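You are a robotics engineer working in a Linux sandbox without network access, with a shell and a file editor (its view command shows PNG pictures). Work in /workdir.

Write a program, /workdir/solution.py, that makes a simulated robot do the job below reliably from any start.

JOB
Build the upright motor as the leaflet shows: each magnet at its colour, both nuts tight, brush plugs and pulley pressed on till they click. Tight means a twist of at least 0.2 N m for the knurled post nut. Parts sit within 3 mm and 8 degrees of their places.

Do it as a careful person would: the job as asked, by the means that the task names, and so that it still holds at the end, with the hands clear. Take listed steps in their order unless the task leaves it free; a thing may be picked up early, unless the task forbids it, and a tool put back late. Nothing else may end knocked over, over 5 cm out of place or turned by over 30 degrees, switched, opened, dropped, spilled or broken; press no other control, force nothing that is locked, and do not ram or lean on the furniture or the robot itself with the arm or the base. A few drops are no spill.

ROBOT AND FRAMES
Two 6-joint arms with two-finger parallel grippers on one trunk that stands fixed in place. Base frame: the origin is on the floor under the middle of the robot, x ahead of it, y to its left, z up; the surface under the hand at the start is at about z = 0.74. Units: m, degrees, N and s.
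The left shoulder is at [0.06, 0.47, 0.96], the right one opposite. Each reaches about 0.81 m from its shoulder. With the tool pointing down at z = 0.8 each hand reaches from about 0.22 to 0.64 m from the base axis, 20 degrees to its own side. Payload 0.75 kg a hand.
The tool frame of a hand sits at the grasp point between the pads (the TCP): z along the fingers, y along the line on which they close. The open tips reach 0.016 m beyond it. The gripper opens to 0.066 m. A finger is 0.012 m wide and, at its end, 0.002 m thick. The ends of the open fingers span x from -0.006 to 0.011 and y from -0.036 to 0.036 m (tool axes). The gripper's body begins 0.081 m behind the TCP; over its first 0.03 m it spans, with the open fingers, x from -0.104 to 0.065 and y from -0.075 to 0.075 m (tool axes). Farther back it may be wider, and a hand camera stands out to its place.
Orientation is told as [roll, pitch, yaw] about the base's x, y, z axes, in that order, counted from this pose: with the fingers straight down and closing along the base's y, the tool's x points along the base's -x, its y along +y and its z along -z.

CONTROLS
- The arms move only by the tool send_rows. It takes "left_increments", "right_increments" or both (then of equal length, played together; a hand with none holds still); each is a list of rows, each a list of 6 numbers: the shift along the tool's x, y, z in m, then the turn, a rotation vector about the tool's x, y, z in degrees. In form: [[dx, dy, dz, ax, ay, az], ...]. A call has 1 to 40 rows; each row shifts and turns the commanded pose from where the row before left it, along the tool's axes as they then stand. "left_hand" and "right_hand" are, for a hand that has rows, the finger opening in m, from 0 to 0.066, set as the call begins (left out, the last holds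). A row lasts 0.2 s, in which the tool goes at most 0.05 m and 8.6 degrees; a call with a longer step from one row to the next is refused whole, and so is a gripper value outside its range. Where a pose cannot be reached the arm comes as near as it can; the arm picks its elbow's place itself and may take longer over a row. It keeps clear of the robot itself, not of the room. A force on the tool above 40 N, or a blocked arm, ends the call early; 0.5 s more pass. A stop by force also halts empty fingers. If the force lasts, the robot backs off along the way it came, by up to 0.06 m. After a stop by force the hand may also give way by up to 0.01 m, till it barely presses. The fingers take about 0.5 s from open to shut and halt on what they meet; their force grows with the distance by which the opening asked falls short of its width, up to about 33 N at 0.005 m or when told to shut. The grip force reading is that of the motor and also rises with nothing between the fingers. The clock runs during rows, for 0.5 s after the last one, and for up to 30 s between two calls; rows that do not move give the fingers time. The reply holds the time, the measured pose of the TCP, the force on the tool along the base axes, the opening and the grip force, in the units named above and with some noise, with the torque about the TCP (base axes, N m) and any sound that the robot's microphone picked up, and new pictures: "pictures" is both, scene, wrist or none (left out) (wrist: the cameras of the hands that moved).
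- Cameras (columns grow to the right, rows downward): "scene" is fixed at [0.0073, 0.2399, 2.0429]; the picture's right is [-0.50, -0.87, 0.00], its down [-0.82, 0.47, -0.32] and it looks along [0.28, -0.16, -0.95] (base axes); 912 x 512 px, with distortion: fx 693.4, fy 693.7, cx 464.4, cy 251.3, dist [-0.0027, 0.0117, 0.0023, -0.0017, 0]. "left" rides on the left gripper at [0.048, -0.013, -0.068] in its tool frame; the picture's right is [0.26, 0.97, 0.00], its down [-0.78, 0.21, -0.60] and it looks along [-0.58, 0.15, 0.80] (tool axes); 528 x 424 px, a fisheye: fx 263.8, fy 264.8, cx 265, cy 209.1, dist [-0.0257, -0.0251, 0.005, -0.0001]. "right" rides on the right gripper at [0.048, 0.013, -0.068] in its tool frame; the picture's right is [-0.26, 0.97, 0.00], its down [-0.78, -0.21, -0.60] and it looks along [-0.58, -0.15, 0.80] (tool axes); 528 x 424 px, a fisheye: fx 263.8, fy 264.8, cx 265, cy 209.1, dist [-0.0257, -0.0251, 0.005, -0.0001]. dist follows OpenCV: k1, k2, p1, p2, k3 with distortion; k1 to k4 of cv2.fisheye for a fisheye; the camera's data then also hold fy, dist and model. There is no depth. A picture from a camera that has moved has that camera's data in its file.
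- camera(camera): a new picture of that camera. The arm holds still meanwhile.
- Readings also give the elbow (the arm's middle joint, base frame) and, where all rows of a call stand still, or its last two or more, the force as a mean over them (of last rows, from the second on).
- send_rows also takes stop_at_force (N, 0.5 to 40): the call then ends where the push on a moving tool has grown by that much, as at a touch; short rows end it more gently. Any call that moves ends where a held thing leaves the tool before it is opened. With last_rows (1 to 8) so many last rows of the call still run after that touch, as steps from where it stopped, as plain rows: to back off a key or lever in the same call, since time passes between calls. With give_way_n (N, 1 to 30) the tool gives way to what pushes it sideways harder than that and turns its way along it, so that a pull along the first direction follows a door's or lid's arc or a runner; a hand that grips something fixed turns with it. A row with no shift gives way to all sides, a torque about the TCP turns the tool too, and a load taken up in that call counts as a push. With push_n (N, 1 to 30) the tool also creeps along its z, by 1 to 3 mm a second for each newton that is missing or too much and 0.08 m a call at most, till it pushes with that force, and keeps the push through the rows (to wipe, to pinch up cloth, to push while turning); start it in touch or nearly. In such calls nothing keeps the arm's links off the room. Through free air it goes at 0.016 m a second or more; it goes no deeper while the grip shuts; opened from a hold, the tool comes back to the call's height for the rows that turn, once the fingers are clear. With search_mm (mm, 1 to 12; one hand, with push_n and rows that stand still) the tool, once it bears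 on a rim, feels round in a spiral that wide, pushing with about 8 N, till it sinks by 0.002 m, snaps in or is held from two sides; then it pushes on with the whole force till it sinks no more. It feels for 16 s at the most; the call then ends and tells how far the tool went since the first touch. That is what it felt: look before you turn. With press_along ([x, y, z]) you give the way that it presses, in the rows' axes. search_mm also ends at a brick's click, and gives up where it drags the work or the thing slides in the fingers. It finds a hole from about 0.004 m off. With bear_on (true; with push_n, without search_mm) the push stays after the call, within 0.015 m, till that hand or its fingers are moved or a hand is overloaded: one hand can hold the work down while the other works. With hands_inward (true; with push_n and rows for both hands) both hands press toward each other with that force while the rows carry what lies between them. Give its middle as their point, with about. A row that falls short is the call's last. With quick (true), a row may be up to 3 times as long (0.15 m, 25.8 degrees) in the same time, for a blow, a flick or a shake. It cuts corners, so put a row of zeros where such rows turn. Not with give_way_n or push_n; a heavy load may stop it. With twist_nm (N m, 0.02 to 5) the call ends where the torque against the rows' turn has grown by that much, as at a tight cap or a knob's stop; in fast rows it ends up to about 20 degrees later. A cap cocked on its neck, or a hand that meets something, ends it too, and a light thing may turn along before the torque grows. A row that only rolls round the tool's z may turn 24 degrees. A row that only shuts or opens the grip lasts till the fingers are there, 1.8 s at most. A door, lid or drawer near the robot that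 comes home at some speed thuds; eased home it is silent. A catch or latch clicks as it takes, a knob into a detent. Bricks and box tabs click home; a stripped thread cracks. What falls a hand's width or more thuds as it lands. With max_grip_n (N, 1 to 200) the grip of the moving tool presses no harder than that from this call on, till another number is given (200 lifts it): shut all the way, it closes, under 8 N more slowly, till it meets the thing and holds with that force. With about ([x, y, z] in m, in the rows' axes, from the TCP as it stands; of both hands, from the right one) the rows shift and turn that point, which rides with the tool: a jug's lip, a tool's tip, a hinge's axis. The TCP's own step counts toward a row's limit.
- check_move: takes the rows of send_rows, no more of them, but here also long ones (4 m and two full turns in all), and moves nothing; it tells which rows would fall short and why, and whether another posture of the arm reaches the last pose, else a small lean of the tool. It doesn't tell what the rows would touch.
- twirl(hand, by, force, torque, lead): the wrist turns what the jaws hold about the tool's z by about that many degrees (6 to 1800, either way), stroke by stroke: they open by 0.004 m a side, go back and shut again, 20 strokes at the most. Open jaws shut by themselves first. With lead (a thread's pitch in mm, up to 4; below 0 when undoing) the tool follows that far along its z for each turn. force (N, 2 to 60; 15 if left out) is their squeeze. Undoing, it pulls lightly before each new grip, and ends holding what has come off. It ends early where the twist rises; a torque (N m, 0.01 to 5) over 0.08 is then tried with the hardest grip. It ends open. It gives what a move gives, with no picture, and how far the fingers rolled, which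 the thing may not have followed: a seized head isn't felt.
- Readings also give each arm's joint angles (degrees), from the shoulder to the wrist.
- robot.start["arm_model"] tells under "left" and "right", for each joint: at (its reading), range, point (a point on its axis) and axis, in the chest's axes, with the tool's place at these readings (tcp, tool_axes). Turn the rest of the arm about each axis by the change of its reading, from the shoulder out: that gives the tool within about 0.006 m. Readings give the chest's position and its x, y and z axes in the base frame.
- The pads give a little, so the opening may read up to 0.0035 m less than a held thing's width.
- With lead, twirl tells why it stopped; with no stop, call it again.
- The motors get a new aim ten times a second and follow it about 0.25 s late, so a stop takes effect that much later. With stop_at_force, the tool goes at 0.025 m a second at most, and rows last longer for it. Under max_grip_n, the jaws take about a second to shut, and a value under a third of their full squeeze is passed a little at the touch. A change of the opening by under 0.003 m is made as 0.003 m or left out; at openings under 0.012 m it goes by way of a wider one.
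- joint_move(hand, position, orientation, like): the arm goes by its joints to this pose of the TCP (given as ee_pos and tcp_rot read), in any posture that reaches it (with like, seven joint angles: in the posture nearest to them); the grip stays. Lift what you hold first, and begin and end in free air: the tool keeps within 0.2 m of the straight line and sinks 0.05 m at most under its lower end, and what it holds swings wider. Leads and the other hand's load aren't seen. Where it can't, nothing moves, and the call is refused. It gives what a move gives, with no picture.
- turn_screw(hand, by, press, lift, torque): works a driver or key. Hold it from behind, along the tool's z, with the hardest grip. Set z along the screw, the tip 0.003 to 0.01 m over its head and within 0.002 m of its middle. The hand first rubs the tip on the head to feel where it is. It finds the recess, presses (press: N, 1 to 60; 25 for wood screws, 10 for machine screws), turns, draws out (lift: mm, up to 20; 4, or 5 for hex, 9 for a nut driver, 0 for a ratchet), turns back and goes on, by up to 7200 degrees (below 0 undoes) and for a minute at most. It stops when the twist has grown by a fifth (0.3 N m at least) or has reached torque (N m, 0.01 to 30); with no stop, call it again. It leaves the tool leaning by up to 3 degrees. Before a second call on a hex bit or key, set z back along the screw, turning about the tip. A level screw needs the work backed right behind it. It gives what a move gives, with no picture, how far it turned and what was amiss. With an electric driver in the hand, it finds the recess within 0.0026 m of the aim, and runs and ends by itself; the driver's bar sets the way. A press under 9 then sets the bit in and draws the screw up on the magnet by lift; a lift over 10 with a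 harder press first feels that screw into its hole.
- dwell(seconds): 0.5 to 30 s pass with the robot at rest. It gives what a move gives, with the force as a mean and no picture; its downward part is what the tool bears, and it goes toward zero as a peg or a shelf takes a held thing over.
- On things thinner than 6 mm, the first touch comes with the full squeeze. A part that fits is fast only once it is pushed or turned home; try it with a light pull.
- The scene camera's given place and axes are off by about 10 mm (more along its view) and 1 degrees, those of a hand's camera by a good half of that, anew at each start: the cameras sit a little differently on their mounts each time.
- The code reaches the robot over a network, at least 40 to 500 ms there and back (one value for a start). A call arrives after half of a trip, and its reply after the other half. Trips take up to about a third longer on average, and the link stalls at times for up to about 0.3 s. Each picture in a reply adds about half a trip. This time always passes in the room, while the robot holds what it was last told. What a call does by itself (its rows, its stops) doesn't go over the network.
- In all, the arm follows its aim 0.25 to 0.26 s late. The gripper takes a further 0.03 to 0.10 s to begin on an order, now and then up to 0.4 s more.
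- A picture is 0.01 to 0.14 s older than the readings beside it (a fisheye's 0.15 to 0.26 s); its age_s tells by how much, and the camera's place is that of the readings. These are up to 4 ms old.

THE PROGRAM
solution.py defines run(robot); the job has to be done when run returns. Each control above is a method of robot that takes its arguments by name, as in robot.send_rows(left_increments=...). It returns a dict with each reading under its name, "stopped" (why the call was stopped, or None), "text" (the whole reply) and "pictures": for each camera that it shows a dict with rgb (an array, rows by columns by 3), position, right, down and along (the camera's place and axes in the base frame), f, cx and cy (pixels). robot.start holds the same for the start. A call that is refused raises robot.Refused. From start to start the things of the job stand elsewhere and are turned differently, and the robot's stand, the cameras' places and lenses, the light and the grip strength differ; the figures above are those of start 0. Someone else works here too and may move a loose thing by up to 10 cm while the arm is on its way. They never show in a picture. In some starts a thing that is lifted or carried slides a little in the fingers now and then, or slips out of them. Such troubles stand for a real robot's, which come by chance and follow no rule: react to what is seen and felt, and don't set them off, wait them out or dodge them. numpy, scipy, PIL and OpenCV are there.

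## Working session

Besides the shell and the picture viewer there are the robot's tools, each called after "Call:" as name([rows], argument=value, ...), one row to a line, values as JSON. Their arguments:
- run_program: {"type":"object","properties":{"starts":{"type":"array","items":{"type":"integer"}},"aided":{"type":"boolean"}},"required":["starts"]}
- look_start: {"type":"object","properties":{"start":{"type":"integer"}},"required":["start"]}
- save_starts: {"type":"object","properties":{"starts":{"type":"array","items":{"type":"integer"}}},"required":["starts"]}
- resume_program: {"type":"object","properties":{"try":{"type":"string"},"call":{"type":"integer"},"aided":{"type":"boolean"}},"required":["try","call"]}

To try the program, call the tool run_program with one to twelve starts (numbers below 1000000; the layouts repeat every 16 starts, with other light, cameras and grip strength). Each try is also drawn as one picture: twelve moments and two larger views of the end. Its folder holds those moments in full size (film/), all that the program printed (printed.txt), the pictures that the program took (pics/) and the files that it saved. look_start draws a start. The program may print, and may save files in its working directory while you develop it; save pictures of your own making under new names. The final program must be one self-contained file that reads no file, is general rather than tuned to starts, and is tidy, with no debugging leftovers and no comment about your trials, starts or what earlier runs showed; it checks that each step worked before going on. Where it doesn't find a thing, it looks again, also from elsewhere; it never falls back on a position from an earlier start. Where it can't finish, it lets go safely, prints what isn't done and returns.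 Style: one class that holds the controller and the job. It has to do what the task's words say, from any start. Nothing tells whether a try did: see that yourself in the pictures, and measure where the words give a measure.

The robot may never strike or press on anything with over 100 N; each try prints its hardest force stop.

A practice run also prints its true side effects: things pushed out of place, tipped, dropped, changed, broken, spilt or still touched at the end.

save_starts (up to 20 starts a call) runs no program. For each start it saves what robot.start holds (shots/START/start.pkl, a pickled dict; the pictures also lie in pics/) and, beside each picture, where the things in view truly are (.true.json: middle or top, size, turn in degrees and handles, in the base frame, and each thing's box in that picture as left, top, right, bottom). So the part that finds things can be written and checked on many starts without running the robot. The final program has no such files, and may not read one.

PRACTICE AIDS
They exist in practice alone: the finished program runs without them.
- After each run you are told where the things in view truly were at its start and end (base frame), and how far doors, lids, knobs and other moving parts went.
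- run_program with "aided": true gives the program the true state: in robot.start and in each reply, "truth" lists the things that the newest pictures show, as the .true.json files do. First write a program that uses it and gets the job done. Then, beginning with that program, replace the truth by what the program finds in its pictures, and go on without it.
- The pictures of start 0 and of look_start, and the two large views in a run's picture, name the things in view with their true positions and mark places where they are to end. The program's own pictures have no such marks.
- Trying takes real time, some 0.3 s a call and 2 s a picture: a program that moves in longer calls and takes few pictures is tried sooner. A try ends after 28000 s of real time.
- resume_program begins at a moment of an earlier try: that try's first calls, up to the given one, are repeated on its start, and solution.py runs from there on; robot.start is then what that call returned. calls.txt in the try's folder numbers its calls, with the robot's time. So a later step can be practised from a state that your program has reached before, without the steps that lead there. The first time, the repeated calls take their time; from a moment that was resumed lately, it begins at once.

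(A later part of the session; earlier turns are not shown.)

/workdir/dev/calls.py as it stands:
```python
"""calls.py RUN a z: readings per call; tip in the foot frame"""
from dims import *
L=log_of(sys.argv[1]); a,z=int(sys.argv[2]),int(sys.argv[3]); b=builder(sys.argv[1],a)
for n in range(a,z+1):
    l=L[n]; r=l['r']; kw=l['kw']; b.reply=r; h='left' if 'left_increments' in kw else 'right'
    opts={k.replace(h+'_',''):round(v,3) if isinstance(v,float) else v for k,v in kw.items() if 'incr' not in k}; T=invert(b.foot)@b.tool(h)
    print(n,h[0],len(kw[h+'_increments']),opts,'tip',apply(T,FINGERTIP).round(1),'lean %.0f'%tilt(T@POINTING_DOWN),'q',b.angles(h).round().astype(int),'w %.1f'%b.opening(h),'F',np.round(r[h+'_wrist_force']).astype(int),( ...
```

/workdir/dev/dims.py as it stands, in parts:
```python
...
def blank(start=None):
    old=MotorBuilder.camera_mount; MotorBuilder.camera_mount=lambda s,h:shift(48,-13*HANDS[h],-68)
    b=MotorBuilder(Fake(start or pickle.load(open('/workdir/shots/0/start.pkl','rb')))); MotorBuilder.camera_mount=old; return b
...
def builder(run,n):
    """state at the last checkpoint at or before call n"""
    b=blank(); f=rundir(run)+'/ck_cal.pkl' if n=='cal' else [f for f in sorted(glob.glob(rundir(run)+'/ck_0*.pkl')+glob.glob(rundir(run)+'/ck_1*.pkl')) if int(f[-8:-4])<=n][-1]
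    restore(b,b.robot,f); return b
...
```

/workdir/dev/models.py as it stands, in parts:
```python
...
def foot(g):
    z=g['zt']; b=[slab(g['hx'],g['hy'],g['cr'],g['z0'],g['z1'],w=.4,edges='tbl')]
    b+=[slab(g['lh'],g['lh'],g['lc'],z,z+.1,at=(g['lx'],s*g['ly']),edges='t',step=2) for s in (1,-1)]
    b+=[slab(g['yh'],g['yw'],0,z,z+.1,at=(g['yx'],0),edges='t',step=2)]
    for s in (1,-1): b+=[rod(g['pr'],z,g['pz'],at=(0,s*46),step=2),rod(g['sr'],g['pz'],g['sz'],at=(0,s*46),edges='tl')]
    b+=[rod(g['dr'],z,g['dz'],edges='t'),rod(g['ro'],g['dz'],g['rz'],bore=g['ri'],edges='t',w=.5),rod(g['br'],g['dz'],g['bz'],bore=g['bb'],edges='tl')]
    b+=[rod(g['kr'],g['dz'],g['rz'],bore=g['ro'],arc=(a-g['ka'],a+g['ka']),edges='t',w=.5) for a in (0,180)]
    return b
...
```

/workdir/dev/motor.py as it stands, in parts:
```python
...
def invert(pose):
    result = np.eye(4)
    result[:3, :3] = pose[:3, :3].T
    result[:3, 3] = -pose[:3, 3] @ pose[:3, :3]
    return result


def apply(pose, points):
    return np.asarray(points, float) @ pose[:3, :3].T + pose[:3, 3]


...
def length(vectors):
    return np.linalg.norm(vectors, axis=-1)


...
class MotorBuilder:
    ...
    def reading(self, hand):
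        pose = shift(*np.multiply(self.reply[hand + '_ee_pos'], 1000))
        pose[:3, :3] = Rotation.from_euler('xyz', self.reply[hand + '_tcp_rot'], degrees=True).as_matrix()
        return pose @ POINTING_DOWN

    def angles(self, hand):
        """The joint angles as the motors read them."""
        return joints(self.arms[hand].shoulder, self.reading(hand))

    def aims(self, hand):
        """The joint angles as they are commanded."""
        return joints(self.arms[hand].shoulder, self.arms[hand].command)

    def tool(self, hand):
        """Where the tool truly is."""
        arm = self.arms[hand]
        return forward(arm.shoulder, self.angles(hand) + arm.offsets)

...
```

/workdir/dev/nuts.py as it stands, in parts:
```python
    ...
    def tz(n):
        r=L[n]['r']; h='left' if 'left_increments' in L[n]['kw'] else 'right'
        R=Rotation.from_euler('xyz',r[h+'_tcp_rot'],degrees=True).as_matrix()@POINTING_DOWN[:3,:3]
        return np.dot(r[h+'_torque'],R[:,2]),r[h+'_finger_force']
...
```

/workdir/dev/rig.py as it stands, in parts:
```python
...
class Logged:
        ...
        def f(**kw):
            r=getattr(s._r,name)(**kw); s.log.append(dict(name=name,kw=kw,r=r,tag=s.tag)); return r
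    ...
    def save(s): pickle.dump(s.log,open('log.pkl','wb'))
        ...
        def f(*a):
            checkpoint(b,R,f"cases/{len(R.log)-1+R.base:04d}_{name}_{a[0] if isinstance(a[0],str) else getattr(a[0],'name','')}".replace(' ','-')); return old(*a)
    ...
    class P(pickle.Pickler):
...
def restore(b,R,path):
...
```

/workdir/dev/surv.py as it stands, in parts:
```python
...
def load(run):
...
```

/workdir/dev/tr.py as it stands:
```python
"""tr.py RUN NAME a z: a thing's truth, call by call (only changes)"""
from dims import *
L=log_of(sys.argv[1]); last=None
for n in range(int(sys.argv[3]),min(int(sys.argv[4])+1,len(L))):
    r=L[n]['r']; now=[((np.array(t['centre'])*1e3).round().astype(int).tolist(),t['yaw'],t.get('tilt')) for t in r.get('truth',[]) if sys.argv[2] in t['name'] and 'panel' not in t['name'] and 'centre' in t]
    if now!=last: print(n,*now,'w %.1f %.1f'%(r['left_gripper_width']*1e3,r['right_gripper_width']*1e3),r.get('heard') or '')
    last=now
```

```bash
cd /workdir && ./py dev/calls.py 040_start103 328 342; ./py dev/tr.py 040_start103 'motor foot' 328 380; ./py dev/tr.py 040_start103 'nut' 326 415 | cut -c1-200
```

```text
328 r 9 {'give_way_n': 30} tip [  0.3  45.9 104.2] lean 10 q [ 56  46  58 -11  77 -77] w 23.4 F [ 1 -1  2]  
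329 r 9 {'give_way_n': 30} tip [ -0.6  46.4 100.7] lean 10 q [ 56  46  58 -11  76 -77] w 23.4 F [2 2 2]  
330 r 1 {'pictures': 'wrist'} tip [ -0.9  46.1 100.5] lean 10 q [ 56  46  58 -11  76 -77] w 23.4 F [1 2 2]  
331 r 9 {'give_way_n': 30} tip [ -0.9  46.5 100.8] lean 10 q [ 56  46  58 -11  76 -77] w 23.4 F [2 2 1]  
332 r 9 {'give_way_n': 30} tip [-0.4 46.2 93.9] lean 10 q [ 56  47  59 -11  75 -76] w 23.4 F [2 1 8]  
333 r 2 {'give_way_n': 30} tip [-0.2 46.2 93.8] lean 10 q [ 56  46  59 -12  75 -76] w 23.4 F [ 1  2 13]  
334 r 9 {'give_way_n': 30} tip [-6.9 44.  94.4] lean 10 q [ 57  46  59 -11  76 -76] w 23.4 F [-4 -3 14]  
335 r 2 {'give_way_n': 30} tip [-7.  45.4 93.9] lean 10 q [ 57  46  59 -11  76 -76] w 23.4 F [-6 -3 15]  
336 r 9 {'give_way_n': 30} tip [-0.6 51.  97.4] lean 10 q [ 57  46  59 -12  75 -76] w 23.4 F [ 0  3 14]  
337 r 9 {'give_way_n': 30} tip [-1.  48.  97.3] lean 11 q [ 57  46  59 -12  75 -76] w 23.4 F [ 1  3 12]  
338 r 9 {'give_way_n': 30} tip [-1.  47.1 97.2] lean 11 q [ 57  46  59 -13  75 -76] w 23.4 F [ 0  3 14]  
339 r 8 {} tip [ -2.8  48.6 114. ] lean 10 q [ 57  46  57 -11  78 -77] w 23.4 F [1 3 1]  
340 r 9 {'give_way_n': 30} tip [ -1.1  46.5 109.9] lean 10 q [ 56  46  57 -11  78 -77] w 23.4 F [1 2 0]  
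341 r 1 {'pictures': 'wrist'} tip [ -1.1  46.3 109.7] lean 10 q [ 56  46  57 -11  78 -77] w 23.4 F [0 1 1]  
342 r 9 {'give_way_n': 30} tip [ -1.   42.5 100.9] lean 11 q [ 56  46  59 -12  76 -77] w 23.4 F [2 2 1]  
328 ([400, -90, 786], -90.0, 0) w 54.5 23.4 
334 ([396, -92, 786], -86.0, 0) w 54.5 23.4 
335 ([394, -91, 786], -89.0, 0) w 54.5 23.4 
336 ([395, -91, 786], -89.0, 0) w 54.5 23.4 
337 ([395, -90, 786], -89.0, 0) w 54.5 23.4 
347 ([394, -90, 786], -89.0, 0) w 54.5 23.4 
349 ([391, -93, 786], -86.0, 0) w 54.5 23.4 
350 ([393, -91, 786], -89.0, 0) w 54.5 23.4 
367 ([388, -91, 786], -88.0, 0) w 54.5 23.4 
368 ([386, -89, 786], -91.0, 0) w 54.5 23.4 
370 ([385, -89, 786], -90.0, 0) w 54.5 23.4 
326 ([368, -209, 746], -73.0, 0) ([402, -45, 851], -120.0, 1) w 54.5 23.4 
327 ([368, -209, 746], -73.0, 0) ([401, -45, 851], -120.0, 1) w 54.5 23.4 
328 ([368, -209, 746], -73.0, 0) ([401, -44, 846], -120.0, 1) w 54.5 23.4 
329 ([368, -209, 746], -73.0, 0) ([400, -44, 842], -120.0, 1) w 54.5 23.4 
332 ([368, -209, 746], -73.0, 0) ([400, -44, 835], -120.0, 0) w 54.5 23.4 
334 ([368, -209, 746], -73.0, 0) ([393, -46, 835], -120.0, 0) w 54.5 23.4 
335 ([368, -209, 746], -73.0, 0) ([393, -45, 835], -120.0, 0) w 54.5 23.4 
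336 ([368, -209, 746], -73.0, 0) ([400, -39, 839], -120.0, 2) w 54.5 23.4 
337 ([368, -209, 746], -73.0, 0) ([399, -42, 839], -120.0, 1) w 54.5 23.4 
338 ([368, -209, 746], -73.0, 0) ([399, -43, 839], -120.0, 0) w 54.5 23.4 
339 ([368, -209, 746], -73.0, 0) ([398, -42, 855], -120.0, 1) w 54.5 23.4 
340 ([368, -209, 746], -73.0, 0) ([400, -44, 851], -120.0, 1) w 54.5 23.4 
342 ([368, -209, 746], -73.0, 0) ([400, -47, 842], -120.0, 1) w 54.5 23.4 
343 ([368, -209, 746], -73.0, 0) ([396, -45, 843], -120.0, 1) w 54.5 23.4 
344 ([368, -209, 746], -73.0, 0) ([395, -45, 843], -119.0, 1) w 54.5 23.4 
345 ([368, -209, 746], -73.0, 0) ([394, -45, 843], -119.0, 1) w 54.5 23.4 
346 ([368, -209, 746], -73.0, 0) ([394, -44, 844], -119.0, 1) w 54.5 23.4 
347 ([368, -209, 746], -73.0, 0) ([394, -44, 835], -120.0, 0) w 54.5 23.4 
349 ([368, -209, 746], -73.0, 0) ([387, -47, 835], -119.0, 0) w 54.5 23.4 
350 ([368, -209, 746], -73.0, 0) ([392, -45, 835], -119.0, 0) w 54.5 23.4 
351 ([368, -209, 746], -73.0, 0) ([397, -41, 839], -119.0, 2) w 54.5 23.4 
352 ([368, -209, 746], -73.0, 0) ([395, -45, 839], -119.0, 1) w 54.5 23.4 
353 ([368, -209, 746], -73.0, 0) ([394, -43, 839], -119.0, 1) w 54.5 23.4 
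354 ([368, -209, 746], -73.0, 0) ([391, -44, 849], -119.0, 2) w 54.5 23.4 
355 ([368, -209, 746], -73.0, 0) ([394, -44, 850], -120.0, 2) w 54.5 23.4 
356 ([368, -209, 746], -73.0, 0) ([394, -44, 849], -120.0, 2) w 54.5 23.4 
357 ([368, -209, 746], -73.0, 0) ([392, -44, 847], -119.0, 3) w 54.5 23.4 
358 ([368, -209, 746], -73.0, 0) ([393, -43, 845], -119.0, 3) w 54.5 23.4 
359 ([368, -209, 746], -73.0, 0) ([393, -44, 842], -119.0, 3) w 54.5 23.4 
361 ([368, -209, 746], -73.0, 0) ([396, -47, 843], -119.0, 1) w 54.5 23.4 
362 ([368, -209, 746], -73.0, 0) ([394, -45, 842], -119.0, 0) w 54.5 23.4 
363 ([368, -209, 746], -73.0, 0) ([393, -44, 841], -119.0, 1) w 54.5 23.4 
364 ([368, -209, 746], -73.0, 0) ([392, -44, 841], -119.0, 1) w 54.5 23.4 
365 ([368, -209, 746], -73.0, 0) ([392, -44, 840], -119.0, 1) w 54.5 23.4 
366 ([368, -209, 746], -73.0, 0) ([392, -45, 835], -119.0, 0) w 54.5 23.4 
367 ([368, -209, 746], -73.0, 0) ([386, -45, 835], -119.0, 0) w 54.5 23.4 
368 ([368, -209, 746], -73.0, 0) ([387, -43, 835], -119.0, 0) w 54.5 23.4 
369 ([368, -209, 746], -73.0, 0) ([394, -38, 835], -118.0, 2) w 54.5 23.4 
370 ([368, -209, 746], -73.0, 0) ([396, -43, 835], -118.0, 1) w 54.5 23.4 
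371 ([368, -209, 746], -73.0, 0) ([396, -43, 834], -118.0, 2) w 54.5 23.4 
372 ([368, -209, 746], -73.0, 0) ([394, -44, 834], -118.0, 6) w 54.5 23.4 
373 ([368, -209, 746], -73.0, 0) ([394, -44, 834], -118.0, 7) w 54.5 23.4 
374 ([368, -209, 746], -73.0, 0) ([469, -60, 746], -178.0, 180) w 54.5 50.2 
398 ([368, -209, 746], -73.0, 0) ([468, -60, 747], -177.0, 180) w 54.5 23.8 
399 ([368, -209, 746], -73.0, 0) ([464, -64, 757], -177.0, 178) w 54.5 23.8 
401 ([368, -209, 746], -73.0, 0) ([393, -47, 869], 112.0, 178) w 54.5 23.8 
402 ([368, -209, 746], -73.0, 0) ([388, -45, 861], 108.0, 179) w 54.5 23.8 
403 ([368, -209, 746], -73.0, 0) ([387, -44, 855], 108.0, 179) w 54.5 23.8 
404 ([368, -209, 746], -73.0, 0) ([386, -44, 852], 108.0, 179) w 54.5 23.8 
406 ([368, -209, 746], -73.0, 0) ([387, -42, 847], 108.0, 179) w 54.5 23.8 
408 ([368, -209, 746], -73.0, 0) ([386, -42, 847], 108.0, 179) w 54.5 23.8 
409 ([368, -209, 746], -73.0, 0) ([387, -40, 839], 108.0, 179) w 54.5 23.8 
410 ([368, -209, 746], -73.0, 0) ([388, -39, 838], 108.0, 179) w 54.5 23.8 
411 ([368, -209, 746], -73.0, 0) ([385, -42, 835], 108.0, 179) w 54.5 23.8 
412 ([368, -209, 746], -73.0, 0) ([385, -42, 833], 108.0, 179) w 54.5 23.8 
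413 ([368, -209, 746], -73.0, 0) ([384, -42, 829], 109.0, 180) w 54.5 49.8 
```

```bash
cd /workdir && ./py dev/calls.py 040_start105 272 300; ./py dev/tr.py 040_start105 'nut' 272 310 | cut -c1-200; ./py dev/tr.py 040_start105 'motor foot' 272 310
```

```text
272 r 9 {'give_way_n': 30} tip [ -0.8  45.9 101.4] lean 5 q [49 48 53 -2 72  8] w 23.4 F [3 4 2]  
273 r 9 {'give_way_n': 30} tip [-0.9 46.2 93.6] lean 6 q [49 48 55 -2 70  7] w 23.4 F [1 1 2]  
274 r 9 {'give_way_n': 30} tip [-1.8 45.4 92.6] lean 5 q [49 48 55 -2 70  8] w 23.4 F [2 2 1]  
275 r 2 {'give_way_n': 30} tip [-1.7 45.9 90.8] lean 5 q [49 48 55 -2 70  7] w 23.4 F [-1 -1  5]  
276 r 3 {} tip [-1.5 46.  90.8] lean 5 q [49 48 55 -2 70  8] w 23.4 F [ 3  2 10]  
277 r 4 {'hand': 0.05} tip [-1.9 45.4 85.5] lean 5 q [49 48 56 -2 69  8] w 50.4 F [1 2 3]  
278 r 9 {} tip [ -5.7  41.  102.4] lean 3 q [49 48 53 -2 74  7] w 50.4 F [ 1  0 -3]  
279 r 1 {'pictures': 'wrist'} tip [ -5.6  41.1 102.8] lean 3 q [49 48 53 -2 74  7] w 50.4 F [ 0  0 -3]  
280 r 3 {} tip [ -2.5  41.6 135. ] lean 3 q [49 48 46 -2 81  7] w 50.4 F [-7 -9 -2]  
281 r 9 {'hand': 0.036} tip [  3.8  44.9 124.5] lean 1 q [49 54 37 -2 87  4] w 36.3 F [2 3 2]  
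282 r 1 {'pictures': 'wrist'} tip [  3.8  44.7 124.3] lean 1 q [48 54 37 -2 87  4] w 36.3 F [1 3 2]  
283 r 9 {} tip [-3.3 39.3 82.5] lean 1 q [49 54 45 -2 80  4] w 36.3 F [ 5  5 -1]  
284 r 9 {'give_way_n': 30} tip [-0.5 43.4 97.7] lean 0 q [49 54 43 -2 81  4] w 36.3 F [4 5 0]  
285 r 9 {'give_way_n': 30} tip [-2.9 43.6 93.2] lean 0 q [49 54 44 -1 81  4] w 36.3 F [8 8 0]  
286 r 9 {'give_way_n': 30} tip [-2.9 43.6 94.4] lean 0 q [49 53 44 -1 81  4] w 36.3 F [7 7 0]  
287 r 10 {} tip [ 1.4 46.3 92.9] lean 1 q [  49   53   44   -1   81 -140] w 36.3 F [ 1  0 -1]  
288 r 2 {'hand': 0.036} tip [ 1.8 47.2 92.9] lean 0 q [  49   54   44   -1   81 -140] w 36.3 F [ 2  1 -1]  
289 r 1 {'twist_nm': 0.1} tip [ 1.8 47.2 92.9] lean 0 q [  49   54   44   -1   81 -140] w 36.3 F [ 0  1 -1]  
290 r 2 {'hand': 0.036} tip [ 2.4 46.6 86.6] lean 0 q [  49   54   45   -1   79 -140] w 36.3 F [ 9  9 -2]  
291 r 4 {'twist_nm': 0.1} tip [ 2.3 46.6 86.2] lean 0 q [  49   54   46   -1   79 -140] w 36.3 F [ 9 10  0]  
292 r 2 {'hand': 0.036} tip [ 2.2 46.6 86.3] lean 0 q [  49   53   46   -1   79 -140] w 36.3 F [ 8 10 -2]  
293 r 4 {'twist_nm': 0.1} tip [ 1.9 46.2 86.5] lean 0 q [  49   53   46   -1   79 -140] w 36.3 F [ 3  2 -1]  
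294 r 2 {'hand': 0.036} tip [ 1.5 45.8 89. ] lean 0 q [  49   53   45   -1   80 -140] w 36.3 F [-3 -4 -3]  
295 r 4 {'twist_nm': 0.1} tip [ 1.7 46.  89.5] lean 0 q [  49   53   45   -1   80 -140] w 36.3 F [-2 -3 -2]  
296 r 1 {'pictures': 'wrist'} tip [ 1.8 46.1 89.3] lean 0 q [  49   53   45   -1   80 -140] w 36.3 F [-1 -2 -3]  
297 r 28 {'max_grip_n': 9, 'twist_nm': 0.06, 'hand': 0.0} tip [-0.6 52.7 96.4] lean 1 q [ 49  53  44  -1  80 139] w 24.0 F [2 2 0]  
298 r 2 {'hand': 0.036} tip [-0.1 52.6 96.3] lean 1 q [ 49  53  44  -1  80 139] w 36.0 F [3 3 1]  thud
299 r 13 {'twist_nm': 0.1} tip [ 1.4 46.6 89.6] lean 0 q [  49   53   45   -1   79 -140] w 36.0 F [1 1 0]  
300 r 1 {'pictures': 'wrist'} tip [ 1.4 46.5 89.7] lean 0 q [  49   53   46   -1   79 -140] w 36.0 F [ 0  0 -1]  
272 ([311, -116, 746], -106.0, 0) ([450, -44, 846], -32.0, 0) w 54.3 23.4 
273 ([311, -116, 746], -106.0, 0) ([450, -43, 838], -32.0, 1) w 54.3 23.4 
274 ([311, -116, 746], -106.0, 0) ([450, -44, 837], -32.0, 1) w 54.3 23.4 
275 ([311, -116, 746], -106.0, 0) ([449, -44, 835], -32.0, 0) w 54.3 23.4 
277 ([311, -116, 746], -106.0, 0) ([450, -44, 835], -32.0, 0) w 54.3 50.4 
297 ([311, -116, 746], -106.0, 0) ([450, -40, 842], 49.0, 1) w 54.3 24.0 
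298 w 54.3 36.0 thud
272 ([450, -90, 786], -90.0, 0) w 54.3 23.4 
298 w 54.3 36.0 thud
```

```bash
cd /workdir
ls runs | tr '\n' ' ' | cut -c1-3000; cat dev/dims.py | head -40; cat dev/pecks.py; du -sh runs; df -h /workdir | tail -1
```

```text
002_start1 003_start0 004_start0 005_start0 006_start0 006_start22 006_start7 007_start0 008_start0 009_start1 009_start11 009_start13 009_start14 009_start4 009_start7 010_start1 011_start0 012_start0 013_start0 014_start0 015_start0 016_start0 017_start0 018_start0 019_start0 020_start0 021_start0 022_start0 023_start0 024_start0 025_start0 025_start6 026_start0 026_start6 027_start19 027_start25 027_start28 027_start30 027_start34 027_start39 027_start45 027_start58 028_start0 028_start1 028_start13 028_start19 029_start19 030_start0 030_start1 030_start10 030_start12 030_start13 030_start2 030_start5 030_start8 031_start0 031_start1 031_start12 031_start13 031_start2 031_start8 032_start13 033_start13 033_start16 033_start18 033_start27 033_start41 033_start8 034_start13 034_start16 034_start17 034_start27 034_start3 034_start8 035_start43 035_start48 035_start52 035_start54 035_start56 035_start61 036_start12 036_start13 036_start28 036_start29 036_start45 036_start9 037_start12 037_start13 037_start28 037_start29 037_start44 037_start45 038_start23 038_start26 038_start31 038_start46 038_start60 038_start77 039_start0 039_start3 039_start5 039_start6 040_start100 040_start101 040_start103 040_start105 040_start96 040_start99 
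"""offline: rebuild views from a run's log, fit model dimensions"""
from rig import *
from motor import *
import sys, motor
class Fake:
    def __init__(s,start): s.start=start
def blank(start=None):
    old=MotorBuilder.camera_mount; MotorBuilder.camera_mount=lambda s,h:shift(48,-13*HANDS[h],-68)
    b=MotorBuilder(Fake(start or pickle.load(open('/workdir/shots/0/start.pkl','rb')))); MotorBuilder.camera_mount=old; return b
def rundir(run): return sorted(glob.glob(f'/workdir/runs/{run}*'),key=len)[0]
def builder(run,n):
    """state at the last checkpoint at or before call n"""
    b=blank(); f=rundir(run)+'/ck_cal.pkl' if n=='cal' else [f for f in sorted(glob.glob(rundir(run)+'/ck_0*.pkl')+glob.glob(rundir(run)+'/ck_1*.pkl')) if int(f[-8:-4])<=n][-1]
    restore(b,b.robot,f); return b
def log_of(run): return pickle.load(open(rundir(run)+'/log.pkl','rb'))
def view_at(b,L,n,base=0):
    r=L[n-base]['r']; b.reply=r; hand=[h for h in r['pictures'] if h!='scene'][0]
    v=make_view(r['pictures'][hand]); v.hand,v.angles,v.jaws,v.n=hand,b.angles(hand),fingers(b.opening(hand)),n
    return b.situate(v)
def talk(b): b.debug=lambda tag,view,body,found,info=None: print(tag,f"sup {found.support:.2f} n {found.seen:.0f}" if found else '',*([x if isinstance(x,(str,list,bool)) else np.round(x,2) for x in info] if isinstance(info,tuple) else [info]))
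def dimfit(model,g,free,items,reaches=(5,4,3,2,2),sig=2.,pose_sd=(10,10,10,5,5,.01)):
    """items: [view, pose, others, group]; poses in a group move together (in the body frame)"""
    g0=dict(g); groups=sorted({it[3] for it in items}); nf=len(free)
    for reach in reaches:
        A=[];D=[];W=[]
        for v,M,others,grp in items:
            eye=apply(invert(M),v.camera[:3,3]); body=model(g); E=outline(body,eye)
            ok=~hidden(body,E[:,:3],eye)&in_sight(v,apply(M,E[:,:3]),others); i=np.flatnonzero(ok)
            P=apply(M,E[i,:3]); uv=project(v,P); al=(project(v,P+.05*E[i,3:6]@M[:3,:3].T)-uv)/.05; sc=length(al)+1e-9; n=al[:,::-1]*[1,-1]/sc[:,None]
            d,st=nearest_edges(v,uv,n,reach); J=np.zeros((len(i),nf+6*len(groups)))
            for a,key in enumerate(free):
                for e in (.002,-.002):
                    E2=outline(model({**g,key:g[key]+e}),eye)
                    if len(E2)==len(E): J[:,a]=((project(v,apply(M,E2[i,:3]))-uv)*n).sum(1)/e; break
            k=nf+6*groups.index(grp)
            J[:,k:k+6]=np.stack([((project(v,apply(M@from_six(e),E[i,:3]))-uv)*n).sum(1)/1e-3 for e in np.eye(6)*1e-3],1)
            A.append(J);D.append(d);W.append(np.minimum(st,20)/20*E[i,6]*np.minimum(1,sc/1.5))
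        A=np.vstack(A);d=np.concatenate(D);w0=np.concatenate(W);x=np.zeros(A.shape[1])
        pr=np.r_[np.full(nf,1/sig**2),np.tile(1/np.square(pose_sd),len(groups))]; b0=np.r_[[g0[k]-g[k] for k in free],np.zeros(6*len(groups))]
        for c in (reach,reach/2,reach/3,reach/4):
"""pecks.py RUNS: pecks needed per part and mouth"""
import sys,glob,re,collections
T=collections.defaultdict(list)
for p in sys.argv[1].split(','):
  for d in sorted(glob.glob(f'/workdir/runs/{p}*/debug.txt')):
    part=None; cnt=collections.Counter()
    for l in open(d):
        w=l.split()
        if len(w)<3: continue
        if w[1]=='route': part=' '.join(l.split('[')[0].split()[2:]).replace('left ','').replace('right ','').replace('red ','').replace('blue ','')
        if w[1]=='peck':
            k=(part,min((22.6,42.4,45.8,83,92,99.5,112.5),key=lambda h:abs(h-float(w[2])))); cnt[k]+=1
            z=float(re.findall(r'\[([^\]]*)\]',l)[1].split()[2])
            if z<-2.3: T[k].append(cnt.pop(k))
        if w[1] in('DONE','MISHAP'):
            for k,v in cnt.items(): T[k].append(f'({v})')
            cnt.clear()
for k,v in T.items(): print(k,*v)
8.2G	runs
/dev/vda        252G   11G   72G  13% /
```

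```bash
cd /workdir && cat > dev/depths.py <<'E'
"""depths.py RUNS: measured depth of each peck against the true height of the part (aided runs)"""
from dims import *
import re, collections
T=collections.defaultdict(list)
for p in sys.argv[1].split(','):
  for d in sorted(glob.glob(f'/workdir/runs/{p}*/')):
    try: L=pickle.load(open(d+'log.pkl','rb'))
    except Exception: continue
    part=None
    for l in open(d+'debug.txt'):
        w=l.split()
        if len(w)<3: continue
        if w[1]=='route': part=' '.join(l.split('[')[0].split()[2:]).replace('left ','').replace('right ','').replace('red ','').replace('blue ','')
        if w[1]=='peck':
            n=int(w[0]); at=[float(x) for x in re.findall(r'\[([^\]]*)\]',l)[1].split()]; F=eval(re.findall(r'\[[^\]]*\]',l)[2])
            r=L[n]['r']; h='left' if 'left_increments' in L[n]['kw'] else 'right'; tcp=np.array(r[h+'_ee_pos'])
            c=[t for t in r.get('truth',[]) if part in t['name'] and 'centre' in t and 'panel' not in t['name']]
            if not c: continue
            t=min(c,key=lambda t:length(np.array(t['centre'])-tcp))
            if length(np.array(t['centre'])-tcp)>.06: continue
            k=(part,min((22.6,42.4,45.8,83,92,99.5,112.5),key=lambda h:abs(h-float(w[2]))))
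            T[k].append((round(t['centre'][2]*1e3),at[2],F[2],d.split('/')[-2],n))
    del L
pickle.dump(dict(T),open('/tmp/depths.pkl','wb'))
for k,v in T.items():
    print(k)
    for z in sorted({x[0] for x in v}): print('   ',z,' '.join('%.1f'%a for a in sorted(x[1] for x in v if x[0]==z)))
E
time ./py dev/depths.py 035,038,040,033 | cut -c1-330
```

```text
('ring', 22.6)
    773 -6.1 -6.0 -6.0 -5.9 -5.8 -5.0
    774 -5.4 -5.3 -5.1 -5.0 -4.8 -4.7 -4.7 -4.7 -4.2 -4.2
    775 -4.9 -4.6 -4.4 -4.3 -4.1 -4.0 -4.0
    776 -5.2
    779 -0.1 0.0 0.1 0.2 0.2 0.4
('magnet', 45.8)
    799 -6.3 -6.0 -5.4 -5.3
    800 -5.7 -5.6 -5.6 -5.3 -5.3 -5.2 -5.0 -4.8 -4.6 -4.4
    801 -5.9 -5.6 -5.6 -5.5 -5.5 -5.5 -5.4 -5.2 -5.2 -5.1 -5.0 -5.0 -5.0 -4.9 -4.8 -4.8 -4.7 -4.5 -4.4 -4.4 -4.3 -4.3 -4.2 -4.1 -4.0 -4.0 -4.0
    802 -5.9 -5.1 -4.8 -4.7 -4.5 -4.3 -4.3 -4.2 -4.2 -4.1 -4.0 -3.9 -3.7 -3.6 -3.6 -3.5
    803 -4.3 -3.4 -3.3 -3.0 -2.9 -2.8
    804 -3.5 -2.1
    805 -4.1 -1.8 -0.8
    806 0.4
('armature', 42.4)
    824 -6.6
    825 -6.4 -5.5
    826 -6.0 -5.3 -5.2 -5.2 -4.9 -4.6 -4.5
    827 -5.9 -5.8 -5.7 -5.6 -5.4 -5.2 -4.9 -4.7 -4.6 -4.6 -4.6 -4.5 -4.4
    828 -4.2 -4.1 -4.1 -3.5 -3.3 -3.0 -3.0
    829 -3.0
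    830 -2.7
    831 -0.4 -0.3 -0.3 0.1
    832 0.4 0.5
    833 2.1
    835 3.3 3.7
('armature', 22.6)
    805 -7.7 -6.0
    806 -6.7 -6.1 -5.6
    807 -6.1 -5.9 -5.9 -5.7 -5.7 -5.4 -5.4 -4.9
    808 -5.6 -5.1 -5.0 -5.0 -4.1 -3.7
    810 -2.5
    813 -0.8 -0.7 -0.6 -0.6 -0.5 -0.5 -0.4 -0.3 -0.3 -0.3 -0.3 -0.3 -0.3 -0.3 -0.2 -0.2 -0.2 -0.1 -0.1 -0.1 -0.1 -0.1 -0.1 -0.1 -0.0 0.0 0.0 0.0 0.0 0.0 0.0 0.0 0.0 0.1 0.1 0.1 0.1 0.1 0.1 0.1 0.2 0.2 0.2 0.3 0.3 0.3 0.4 0.5 0.5 0.5 0.6 0.7 0.7 0.7 0.7 0.8 0.8 0.8 0.8 0.9 1.0 1.0 1.0 1.0 1.0 1.0 1.1 1.1 1.2 1.2 1.2 1.3 1.3 1.4 1
('collar', 112.5)
    850 -5.6
    851 -5.9 -5.7 -5.4 -5.3 -4.8
    852 -6.0 -5.7 -5.3 -4.9 -4.7 -4.4
    853 -4.4 -3.6 -3.6 -3.4
    854 -4.3 -3.3 -3.2 -2.2 -2.1 -2.1 -2.0
    855 -2.3 -2.1 -0.9
('collar', 99.5)
    836 -6.2
    838 -5.8 -5.7 -4.9 -4.9 -4.6
    839 -5.4 -5.1 -5.1 -5.1 -4.9 -4.8 -4.7 -4.5 -4.5 -4.3 -3.9
    840 -4.3
    841 -4.0 -3.7
('bridge', 112.5)
    849 -5.5
    850 -5.5 -5.0
    851 -5.9 -5.2 -4.3
    852 -5.3 -5.1 -5.1 -4.7 -4.3 -4.1 -3.3
    853 -4.9 -4.8 -4.7 -4.5 -4.4 -4.1 -4.1 -3.4 -2.8
    854 -3.6 -3.6 -3.6 -2.7 -2.6 -2.5 -1.6
    855 -3.2 -2.3 -1.0
    856 0.2 0.2 0.3 0.7
    857 1.1
    858 2.2
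('bridge', 99.5)
    836 -5.7
    837 -6.0 -5.7 -5.3
    838 -5.8 -5.3 -5.2 -4.8 -4.8
    839 -4.8 -4.4 -4.2
    840 -5.0 -4.6 -3.9 -3.7 -3.5 -3.3
    841 -4.0
    842 -1.1
    844 -1.1 -1.1 -1.0 -1.0 -1.0 -1.0 -1.0 -1.0 -1.0 -1.0 -1.0 -0.9 -0.9 -0.9 -0.9 -0.9 -0.9 -0.9 -0.8 -0.8 -0.8 -0.8 -0.8 -0.8 -0.8 -0.7 -0.7 -0.7 -0.6 -0.6 -0.6 -0.6 -0.5 -0.5 -0.5 -0.5 -0.5 -0.1 -0.0 -0.0 0.1 0.2 1.0 1.0 1.1 1.1
('bridge', 92)
    827 -10.1
    829 -6.5 -5.8 -5.5
    830 -5.6 -3.8
    831 -5.5 -5.4 -5.3 -5.1
    832 -4.2 -4.2 -4.1 -3.4 -3.4
    833 -4.2 -3.4 -2.3
    834 -3.2
    835 -0.0
('nut', 92)
    832 -6.4
    834 -2.5 -1.7
    835 -5.1 -4.6 -4.4 -3.8 -3.6 -3.6 -3.5 -3.5 -3.4 -3.4 -3.4 -3.4 -3.4 -3.4 -3.3 -3.3 -3.3 -3.3 -3.2 -3.2 -3.2 -3.2 -3.1 -3.1 -3.0 -3.0 -3.0 -3.0 -2.9 -2.9 -2.8 -2.8 -2.8 -2.6 -2.5 -2.4 -1.9 -1.8 -1.5 -0.9 -0.9 -0.7 -0.6 -0.4 -0.3
    837 -2.1
    838 -1.7 -0.6
    839 -0.2 1.5 1.6 1.7 2.8 2.8 3.0
('plug', 83)
    828 -10.0
    829 -7.0
    830 -8.7 -7.1
    831 -5.8 -5.7
    832 -6.6 -6.4 -6.3 -5.7 -5.6 -5.5
    833 -5.8 -5.4 -5.3 -5.3 -5.2 -5.0 -4.9 -4.8 -4.2 -3.5
    834 -5.7 -5.3 -4.5 -3.9
    835 -6.6 -6.0 -4.5 -4.2 -4.2
    836 -4.2
    837 -2.8 -1.8 -1.0 -0.7 -0.4 0.1 0.2 0.6 0.6
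    838 -1.6 -1.5 -1.4 -1.3 -1.2 -1.1 -1.0 -1.0 -1.0 -1.0 -1.0 -0.9 -0.9 -0.9 -0.9 -0.9 -0.8 -0.8 -0.8 -0.7 -0.7 -0.6 -0.6 -0.5 -0.1 0.0 0.0 0.1 0.2 0.3 0.3 0.3 0.4 0.5 0.6 0.7 0.8 2.1
    839 -5.2
('pulley', 112.5)
    850 -9.5
    851 -6.7 -6.4
    852 -5.6 -5.6
    853 -5.8 -5.7 -5.6 -5.4 -5.2 -5.0 -4.6
    854 -4.6 -4.1 -3.5
    855 -3.9 -3.1 -2.3
    856 -2.0
    857 -1.9 -1.7 -1.5 -1.4 -1.4 -0.9 -0.7 -0.4
    858 -0.9 -0.5 -0.2 -0.1 0.2
    859 -1.0 -1.0 -1.0 -0.9 -0.9 -0.9 -0.9 -0.8 -0.8 -0.8 -0.8 -0.8 -0.8 -0.8 -0.8 -0.7 -0.1 -0.0 0.1 0.2 0.2 0.2 0.2 0.3 0.3 0.3 0.3 0.3 0.3 0.3 0.3 0.3 0.4 0.4 0.4 0.4 0.4 0.4 0.4 0.4 0.4 0.4 0.4 0.5 0.5 0.5 0.5 0.5 0.5 0.5 0.5 0.6 0.6 0.6 0.6 0.6 0.6 1.4
('magnet', 22.6)
    777 -6.5
    778 -5.9 -5.1
    779 -4.5 -3.5
    782 -3.2 -1.3 -1.1 -0.1
    783 -2.4 -1.7 -1.5 -1.4 -1.3 -1.2 -1.1 -1.1 -1.1 -1.1 -1.1 -0.9 -0.9 -0.9 -0.9 -0.9 -0.8 -0.8 -0.8 -0.8 -0.8 -0.8 -0.8 -0.8 -0.8 -0.8 -0.7 -0.7 -0.7 -0.7 -0.7 -0.7 -0.6 -0.6 -0.6 -0.6 -0.6 -0.6 -0.5 -0.5 -0.5 -0.5 -0.4 -0.4 -0.4 -0.4 -0.4 -0.4 -0.4 -0.3 -0.3 -0.3 -0.3 -0.3 -0.2 -0.2 -0.2 -0.2 -0.1 -0.1 -0.1 -0.1 0.0 0.0 0.1 
real	0m4.846s
user	0m2.356s
sys	0m2.230s
```

```bash
cd /workdir && cat > dev/strokes.py <<'E'
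"""strokes.py RUNS: the tip before and after each nut stroke, and the foot's true shift"""
from dims import *
for p in sys.argv[1].split(','):
  for d in sorted(glob.glob(f'/workdir/runs/{p}*/')):
    run=d.split('/')[-2]; L=pickle.load(open(d+'log.pkl','rb')); cen={int(l.split()[0]):l.split()[2] for l in open(d+'debug.txt') if ' centred ' in l}
    last=-99; line=''
    for n,l in enumerate(L):
        kw=l['kw']
        if 'twist_nm' in kw and 'max_grip_n' in kw:
            h='left' if 'left_increments' in kw else 'right'
            if n-last>20: 
                print(line); b=builder(run,n); line=f'{run} {n} {h[0]} reach {length(b.foot[:2,3]-b.arms[h].shoulder[:2]):.0f}:'
            last=n; P=[]
            for k in (n-1,n): b.reply=L[k]['r']; P.append(apply(invert(b.foot)@b.tool(h),[0,0,16]))
            dv=P[1]-P[0]; line+=f' [{cen.get(n-2)}] z{P[0][2]:.0f}{dv[2]:+.0f}/{length(dv[:2]):.0f}'
    print(line)
E
./py dev/strokes.py 038,040 | grep -v '^$' | cut -c1-260
```

```text
038_start23 270 r reach 506: [2] z89-1/1 [3] z92-1/0 [1] z90-0/1 [1] z90+0/2 [1] z90-0/1 [1] z90-0/1 [1] z91-0/1 [1] z91-0/2
038_start23 377 r reach 506: [2] z90-2/2 [3] z89+1/2 [1] z91-1/1 [1] z91-1/1 [1] z91-0/0 [1] z91-0/0 [1] z91-1/1 [1] z91-0/1
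038_start26 254 l reach 574: [2] z90-1/1 [3] z90-2/2 [1] z90-0/1 [1] z90-0/2 [1] z91-0/2 [3] z90-0/1 [2] z92-1/1 [1] z91-1/3
038_start26 366 r reach 588: [1] z91-1/2 [1] z89-1/1 [2] z90-0/2 [1] z91-1/1 [2] z90-0/2 [2] z91-1/1 [1] z90-1/0 [1] z91-1/1
038_start31 271 l reach 567: [2] z91-1/1 [1] z89-1/1 [2] z89+0/0 [1] z89-0/1 [2] z89-0/1 [1] z90-1/1 [1] z91-1/1 [1] z90-0/2
038_start31 354 l reach 566: [1] z91-1/3 [1] z90-2/4 [3] z91-3/3 [3] z89+4/1 [1] z91+1/1 [2] z92-3/6 [3] z92-1/4 [2] z90-2/6 [3] z93-2/5
038_start46 312 r reach 514: [1] z91-1/0 [1] z89-1/1 [1] z89-1/0 [2] z89-1/1 [3] z90+0/1 [2] z91-1/1 [1] z91-1/1 [1] z90-0/1
038_start46 401 r reach 514: [2] z92-2/1 [3] z89-0/1 [1] z90-0/0 [1] z90-0/1 [1] z90-0/1 [1] z90-1/1 [1] z90-0/0 [1] z91-0/1
038_start60 318 l reach 645: [3] z92-5/1 [3] z90-1/2 [1] z90-0/1 [3] z89+3/1 [1] z90+1/0 [3] z92-2/2 [2] z90+1/0 [2] z92-1/2
038_start60 411 r reach 588: [1] z92-2/2 [3] z89-1/1 [1] z89-0/1 [2] z89+1/1 [1] z91-1/1 [1] z92-1/2 [1] z92-1/1 [2] z91-0/3
038_start77 304 l reach 566: [2] z90-1/0 [3] z89-1/1 [2] z89+0/0 [1] z90+0/1 [1] z90-1/1 [1] z90-1/0 [1] z90-0/1 [1] z90-0/2
038_start77 390 l reach 565: [2] z89-1/4 [1] z89-2/2 [3] z91-1/1 [1] z92-1/1 [1] z90+1/0 [1] z92-2/1 [1] z90-0/3 [1] z90-2/0
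040_start100 298 l reach 531: [1] z91-1/1 [2] z89-0/2 [1] z89-0/1 [1] z89-0/2 [1] z89-0/2 [1] z90-0/1 [1] z90-0/1 [1] z90-0/3
040_start100 388 l reach 531: [2] z90-1/1 [1] z89-1/1 [3] z91-0/1 [1] z92-1/2 [1] z90+0/1 [1] z90-0/3 [1] z90-1/0 [3] z91-1/3
040_start101 295 l reach 564: [2] z90-1/1 [3] z89+1/1 [1] z90-1/0 [1] z90-1/1 [1] z90-1/1 [1] z90-1/1 [1] z89-0/1 [1] z90-0/0
040_start101 380 l reach 563: [2] z92-5/1 [3] z90+1/2 [3] z91+1/1 [3] z90+3/3 [3] z89+3/2 [3] z93+1/2 [1] z91-0/2 [3] z90-0/2 [1] z90+2/1
040_start103 424 r reach 497: [1] z90+0/1 [3] z91-0/1 [1] z91-0/1
040_start103 507 r reach 498: [1] z92-1/1 [3] z90+1/2 [1] z90+0/1
040_start103 589 r reach 498: [1] z92-1/0 [3] z90+0/0 [1] z90+0/1
040_start103 684 r reach 498: [1] z91-1/1 [1] z89-0/2 [1] z89+0/1
040_start105 297 r reach 540: [3] z89+7/4
040_start105 402 r reach 540: [2] z92-2/1 [1] z88-0/1 [2] z90-1/3 [3] z89-3/2 [3] z90-0/3 [3] z88+0/3 [2] z89-0/6 [3] z90+0/3
040_start105 535 r reach 537: [1] z91-1/1 [3] z90+0/1 [1] z90+1/1
040_start105 622 r reach 536: [2] z89-0/1 [3] z90+0/2 [1] z90+0/0
040_start105 703 r reach 537: [1] z91-2/1 [3] z89+1/0 [1] z89-0/0
040_start105 788 r reach 537: [1] z92-1/2 [1] z90-0/1 [1] z89-0/2
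040_start105 869 r reach 536: [2] z90-0/1 [1] z89-0/0 [2] z90-0/1
040_start105 949 r reach 537: [1] z92-1/2
040_start96 380 l reach 530: [2] z89-1/1 [2] z89-1/1 [1] z89-0/1 [2] z90-1/2 [1] z90-0/1 [1] z90-0/0 [1] z90-0/1 [1] z91-0/1
040_start96 473 l reach 528: [1] z90-1/3 [2] z89-1/1 [2] z90+2/0 [3] z91-0/1 [3] z89-0/3 [3] z89+0/2 [1] z92-1/1 [1] z92-0/0
040_start99 265 l reach 574: [1] z92-2/1 [1] z90-1/1 [3] z89-0/2 [1] z90-0/2 [1] z89+0/2 [1] z89-1/0 [1] z90-0/1 [1] z90-0/0
040_start99 350 l reach 573: [1] z91-3/1 [1] z91-2/3 [1] z91-2/6 [3] z90-2/5 [3] z90-1/3 [3] z90+0/2 [2] z91-0/1 [3] z90+1/2 [1] z92+0/1
```

```bash
cd /workdir && cat > dev/strokes2.py <<'E'
"""stored command error before each stroke against the rise in the stroke"""
from dims import *
rows=[]
for p in sys.argv[1].split(','):
  for d in sorted(glob.glob(f'/workdir/runs/{p}*/')):
    run=d.split('/')[-2]; L=pickle.load(open(d+'log.pkl','rb')); last=-99; line=''
    for n,l in enumerate(L):
        kw=l['kw']
        if 'twist_nm' in kw and 'max_grip_n' in kw:
            h='left' if 'left_increments' in kw else 'right'; f=glob.glob(d+f'cases/{n-1:04d}_gap_under*')
            if not f: continue
            b=blank(); restore(b,b.robot,f[0])
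            if n-last>20: print(line); line=f'{run} {n} {h[0]} reach {length(b.foot[:2,3]-b.arms[h].shoulder[:2]):.0f}:'
            first=n-last>20; last=n; P=[]; Q=[]
            for k in (n-1,n): b.reply=L[k]['r']; P.append(apply(b.reading(h),[0,0,16])); Q.append(b.aims(h)-b.angles(h))
            e=apply(b.arms[h].command,[0,0,16])-P[0]; dv=P[1]-P[0]; line+=f' e{e[2]:.0f}{dv[2]:+.0f}'
            rows.append((e[2],dv[2],*Q[0][:5],*(Q[0]-Q[1])[:5],first))
    print(line)
rows=np.array(rows); np.save('/tmp/rows.npy',rows)
for r in rows[np.argsort(-rows[:,1])[:14]]: print(r.round(2))
print('median',np.median(rows,0).round(2)); print('sd',rows.std(0).round(2))
E
./py dev/strokes2.py 038,040 | grep -v '^$' | cut -c1-200
```

```text
038_start23 270 r reach 506: e-3-1 e0-1 e2-0 e2+0 e2-0 e2-0 e2-0 e2-0
038_start23 377 r reach 506: e-4-2 e1+1 e-1-1 e-0-1 e-0-0 e-0-0 e-1-1 e-1-0
038_start26 254 l reach 573: e1-1 e3-2 e5-0 e5-0 e4-0 e5-0 e3-1 e4-1
038_start26 366 r reach 589: e-0-1 e2-0 e4-0 e3-1 e5-0 e3-0 e4-1 e4-1
038_start31 271 l reach 566: e-2-1 e-0-1 e2+0 e2-1 e4-0 e3-1 e3-1 e4-0
038_start31 354 l reach 567: e-2-1 e-0-2 e-0-3 e7+4 e3+1 e1-3 e0-1 e1-2 e1-2
038_start46 312 r reach 515: e4-2 e7-1 e8-0 e9-1 e12+0 e10-1 e11-1 e12-0
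038_start46 401 r reach 514: e-6-2 e-1+0 e-1-0 e-0-0 e-0-1 e-0-0 e0-0 e0+0
038_start60 318 l reach 645: e-4-5 e2-1 e3-0 e8+3 e5+1 e0-2 e4+1 e2-1
038_start60 411 r reach 588: e-1-2 e4-0 e5-0 e7+1 e5-1 e5-1 e5-1 e4-0
038_start77 304 l reach 566: e-0-1 e3-1 e6+0 e6-0 e5-1 e6-1 e6-0 e6-0
038_start77 390 l reach 565: e2-1 e3-2 e3-1 e2-1 e3+1 e1-2 e4-0 e4-2
040_start100 298 l reach 531: e-4-1 e-1-0 e-1-1 e0-0 e1-0 e1-0 e1-0 e2-1
040_start100 388 l reach 531: e-2-1 e-0-1 e2-0 e1-1 e2+0 e2-0 e3-1 e1-1
040_start101 295 l reach 564: e-3-1 e1+1 e-0-1 e-0-1 e0-1 e1-1 e2-0 e2-0
040_start101 380 l reach 563: e-3-5 e5+1 e4+1 e9+3 e8+3 e5+1 e5+0 e2-0 e3+2
040_start103 424 r reach 498: e2-0 e3-0 e3-0
040_start103 507 r reach 498: e-0-1 e4+1 e3+0
040_start103 589 r reach 499: e-0-1 e4+0 e4+0
040_start103 684 r reach 498: e1-0 e2-0 e3-0
040_start105 297 r reach 541: e8+7
040_start105 402 r reach 541: e-3-2 e1-0 e-0-2 e1-3 e7-0 e6-0 e5-0 e3+0
040_start105 535 r reach 537: e-4-1 e-2+0 e-2+0
040_start105 622 r reach 537: e-2-0 e-1+1 e-1+1
040_start105 703 r reach 537: e-5-1 e-1+0 e-1-0
040_start105 788 r reach 537: e-6-1 e-4-0 e-3+0
040_start105 869 r reach 537: e-4-0 e-3-0 e-2+0
040_start105 949 r reach 536: e-4-0
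040_start96 380 l reach 529: e-1-1 e1-1 e2-0 e2-1 e3-0 e3-1 e3-1 e3-1
040_start96 473 l reach 529: e0-1 e3-1 e2+2 e3-0 e3-1 e6+0 e4-1 e3-0
040_start99 265 l reach 574: e1-2 e3-1 e6-0 e6+0 e7+0 e8-0 e8-0 e8-1
040_start99 350 l reach 574: e-0-3 e1-2 e1-2 e2-2 e2-1 e5+0 e2-0 e7+1 e5+0
[ 8.38  7.11  0.48 -2.48  3.19  0.71 -2.22  0.12 -0.18 -1.01  0.19  0.33  1.  ]
[ 6.61  3.5   0.07 -0.87  0.46 -0.2  -0.14 -0.07  0.   -0.68 -0.1   0.68  0.  ]
[ 7.72  3.41 -0.11 -0.55 -0.35  0.55  0.05  0.05 -0.08 -0.49  0.11  0.38  0.  ]
[ 8.98  3.3   0.13 -0.42 -0.86 -0.38  0.54 -0.17 -0.21 -0.22 -0.35  0.72  0.  ]
[ 7.94  2.89  0.22 -0.18 -1.13 -0.32  0.78 -0.16  0.25 -1.06 -0.17  1.26  0.  ]
[ 2.51  2.5   0.2   0.19 -0.84 -0.18  0.69 -0.05  0.07 -0.62 -0.06  0.75  0.  ]
[ 1.94  1.8   0.09 -0.46  0.5  -0.18  0.29  0.01  0.24 -0.82 -0.03  0.9   0.  ]
[ 5.37  1.4   0.13 -0.25 -0.49 -0.45  0.17 -0.01  0.1  -0.46 -0.36  0.39  0.  ]
[ 5.41  1.4  -0.1  -0.42 -0.17  0.29  0.07  0.06  0.1  -0.47 -0.1   0.52  0.  ]
[ 4.27  1.4   0.13 -0.37 -0.07 -0.25 -0.03 -0.03  0.17 -0.61 -0.12  0.81  0.  ]
[ 3.31  1.2   0.12 -0.97  1.28 -0.06 -0.83  0.01 -0.29  0.33 -0.1  -0.03  0.  ]
[ 3.89  1.1  -0.18 -0.2  -0.34  0.41  0.19 -0.01  0.14 -0.49  0.02  0.52  0.  ]
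[ 4.72  1.    0.17 -0.23 -0.42 -0.31 -0.05 -0.06  0.2  -0.57 -0.24  0.51  0.  ]
[ 0.94  1.    0.33  0.09 -0.36  0.08 -0.07  0.05  0.05 -0.29 -0.13  0.05  0.  ]
median [ 1.98 -0.45  0.15 -0.36  0.13 -0.1  -0.11 -0.    0.05 -0.01 -0.01 -0.02  0.  ]
sd [3.29 1.21 0.26 0.67 1.18 0.38 0.76 0.12 0.13 0.31 0.17 0.36 0.37]
```

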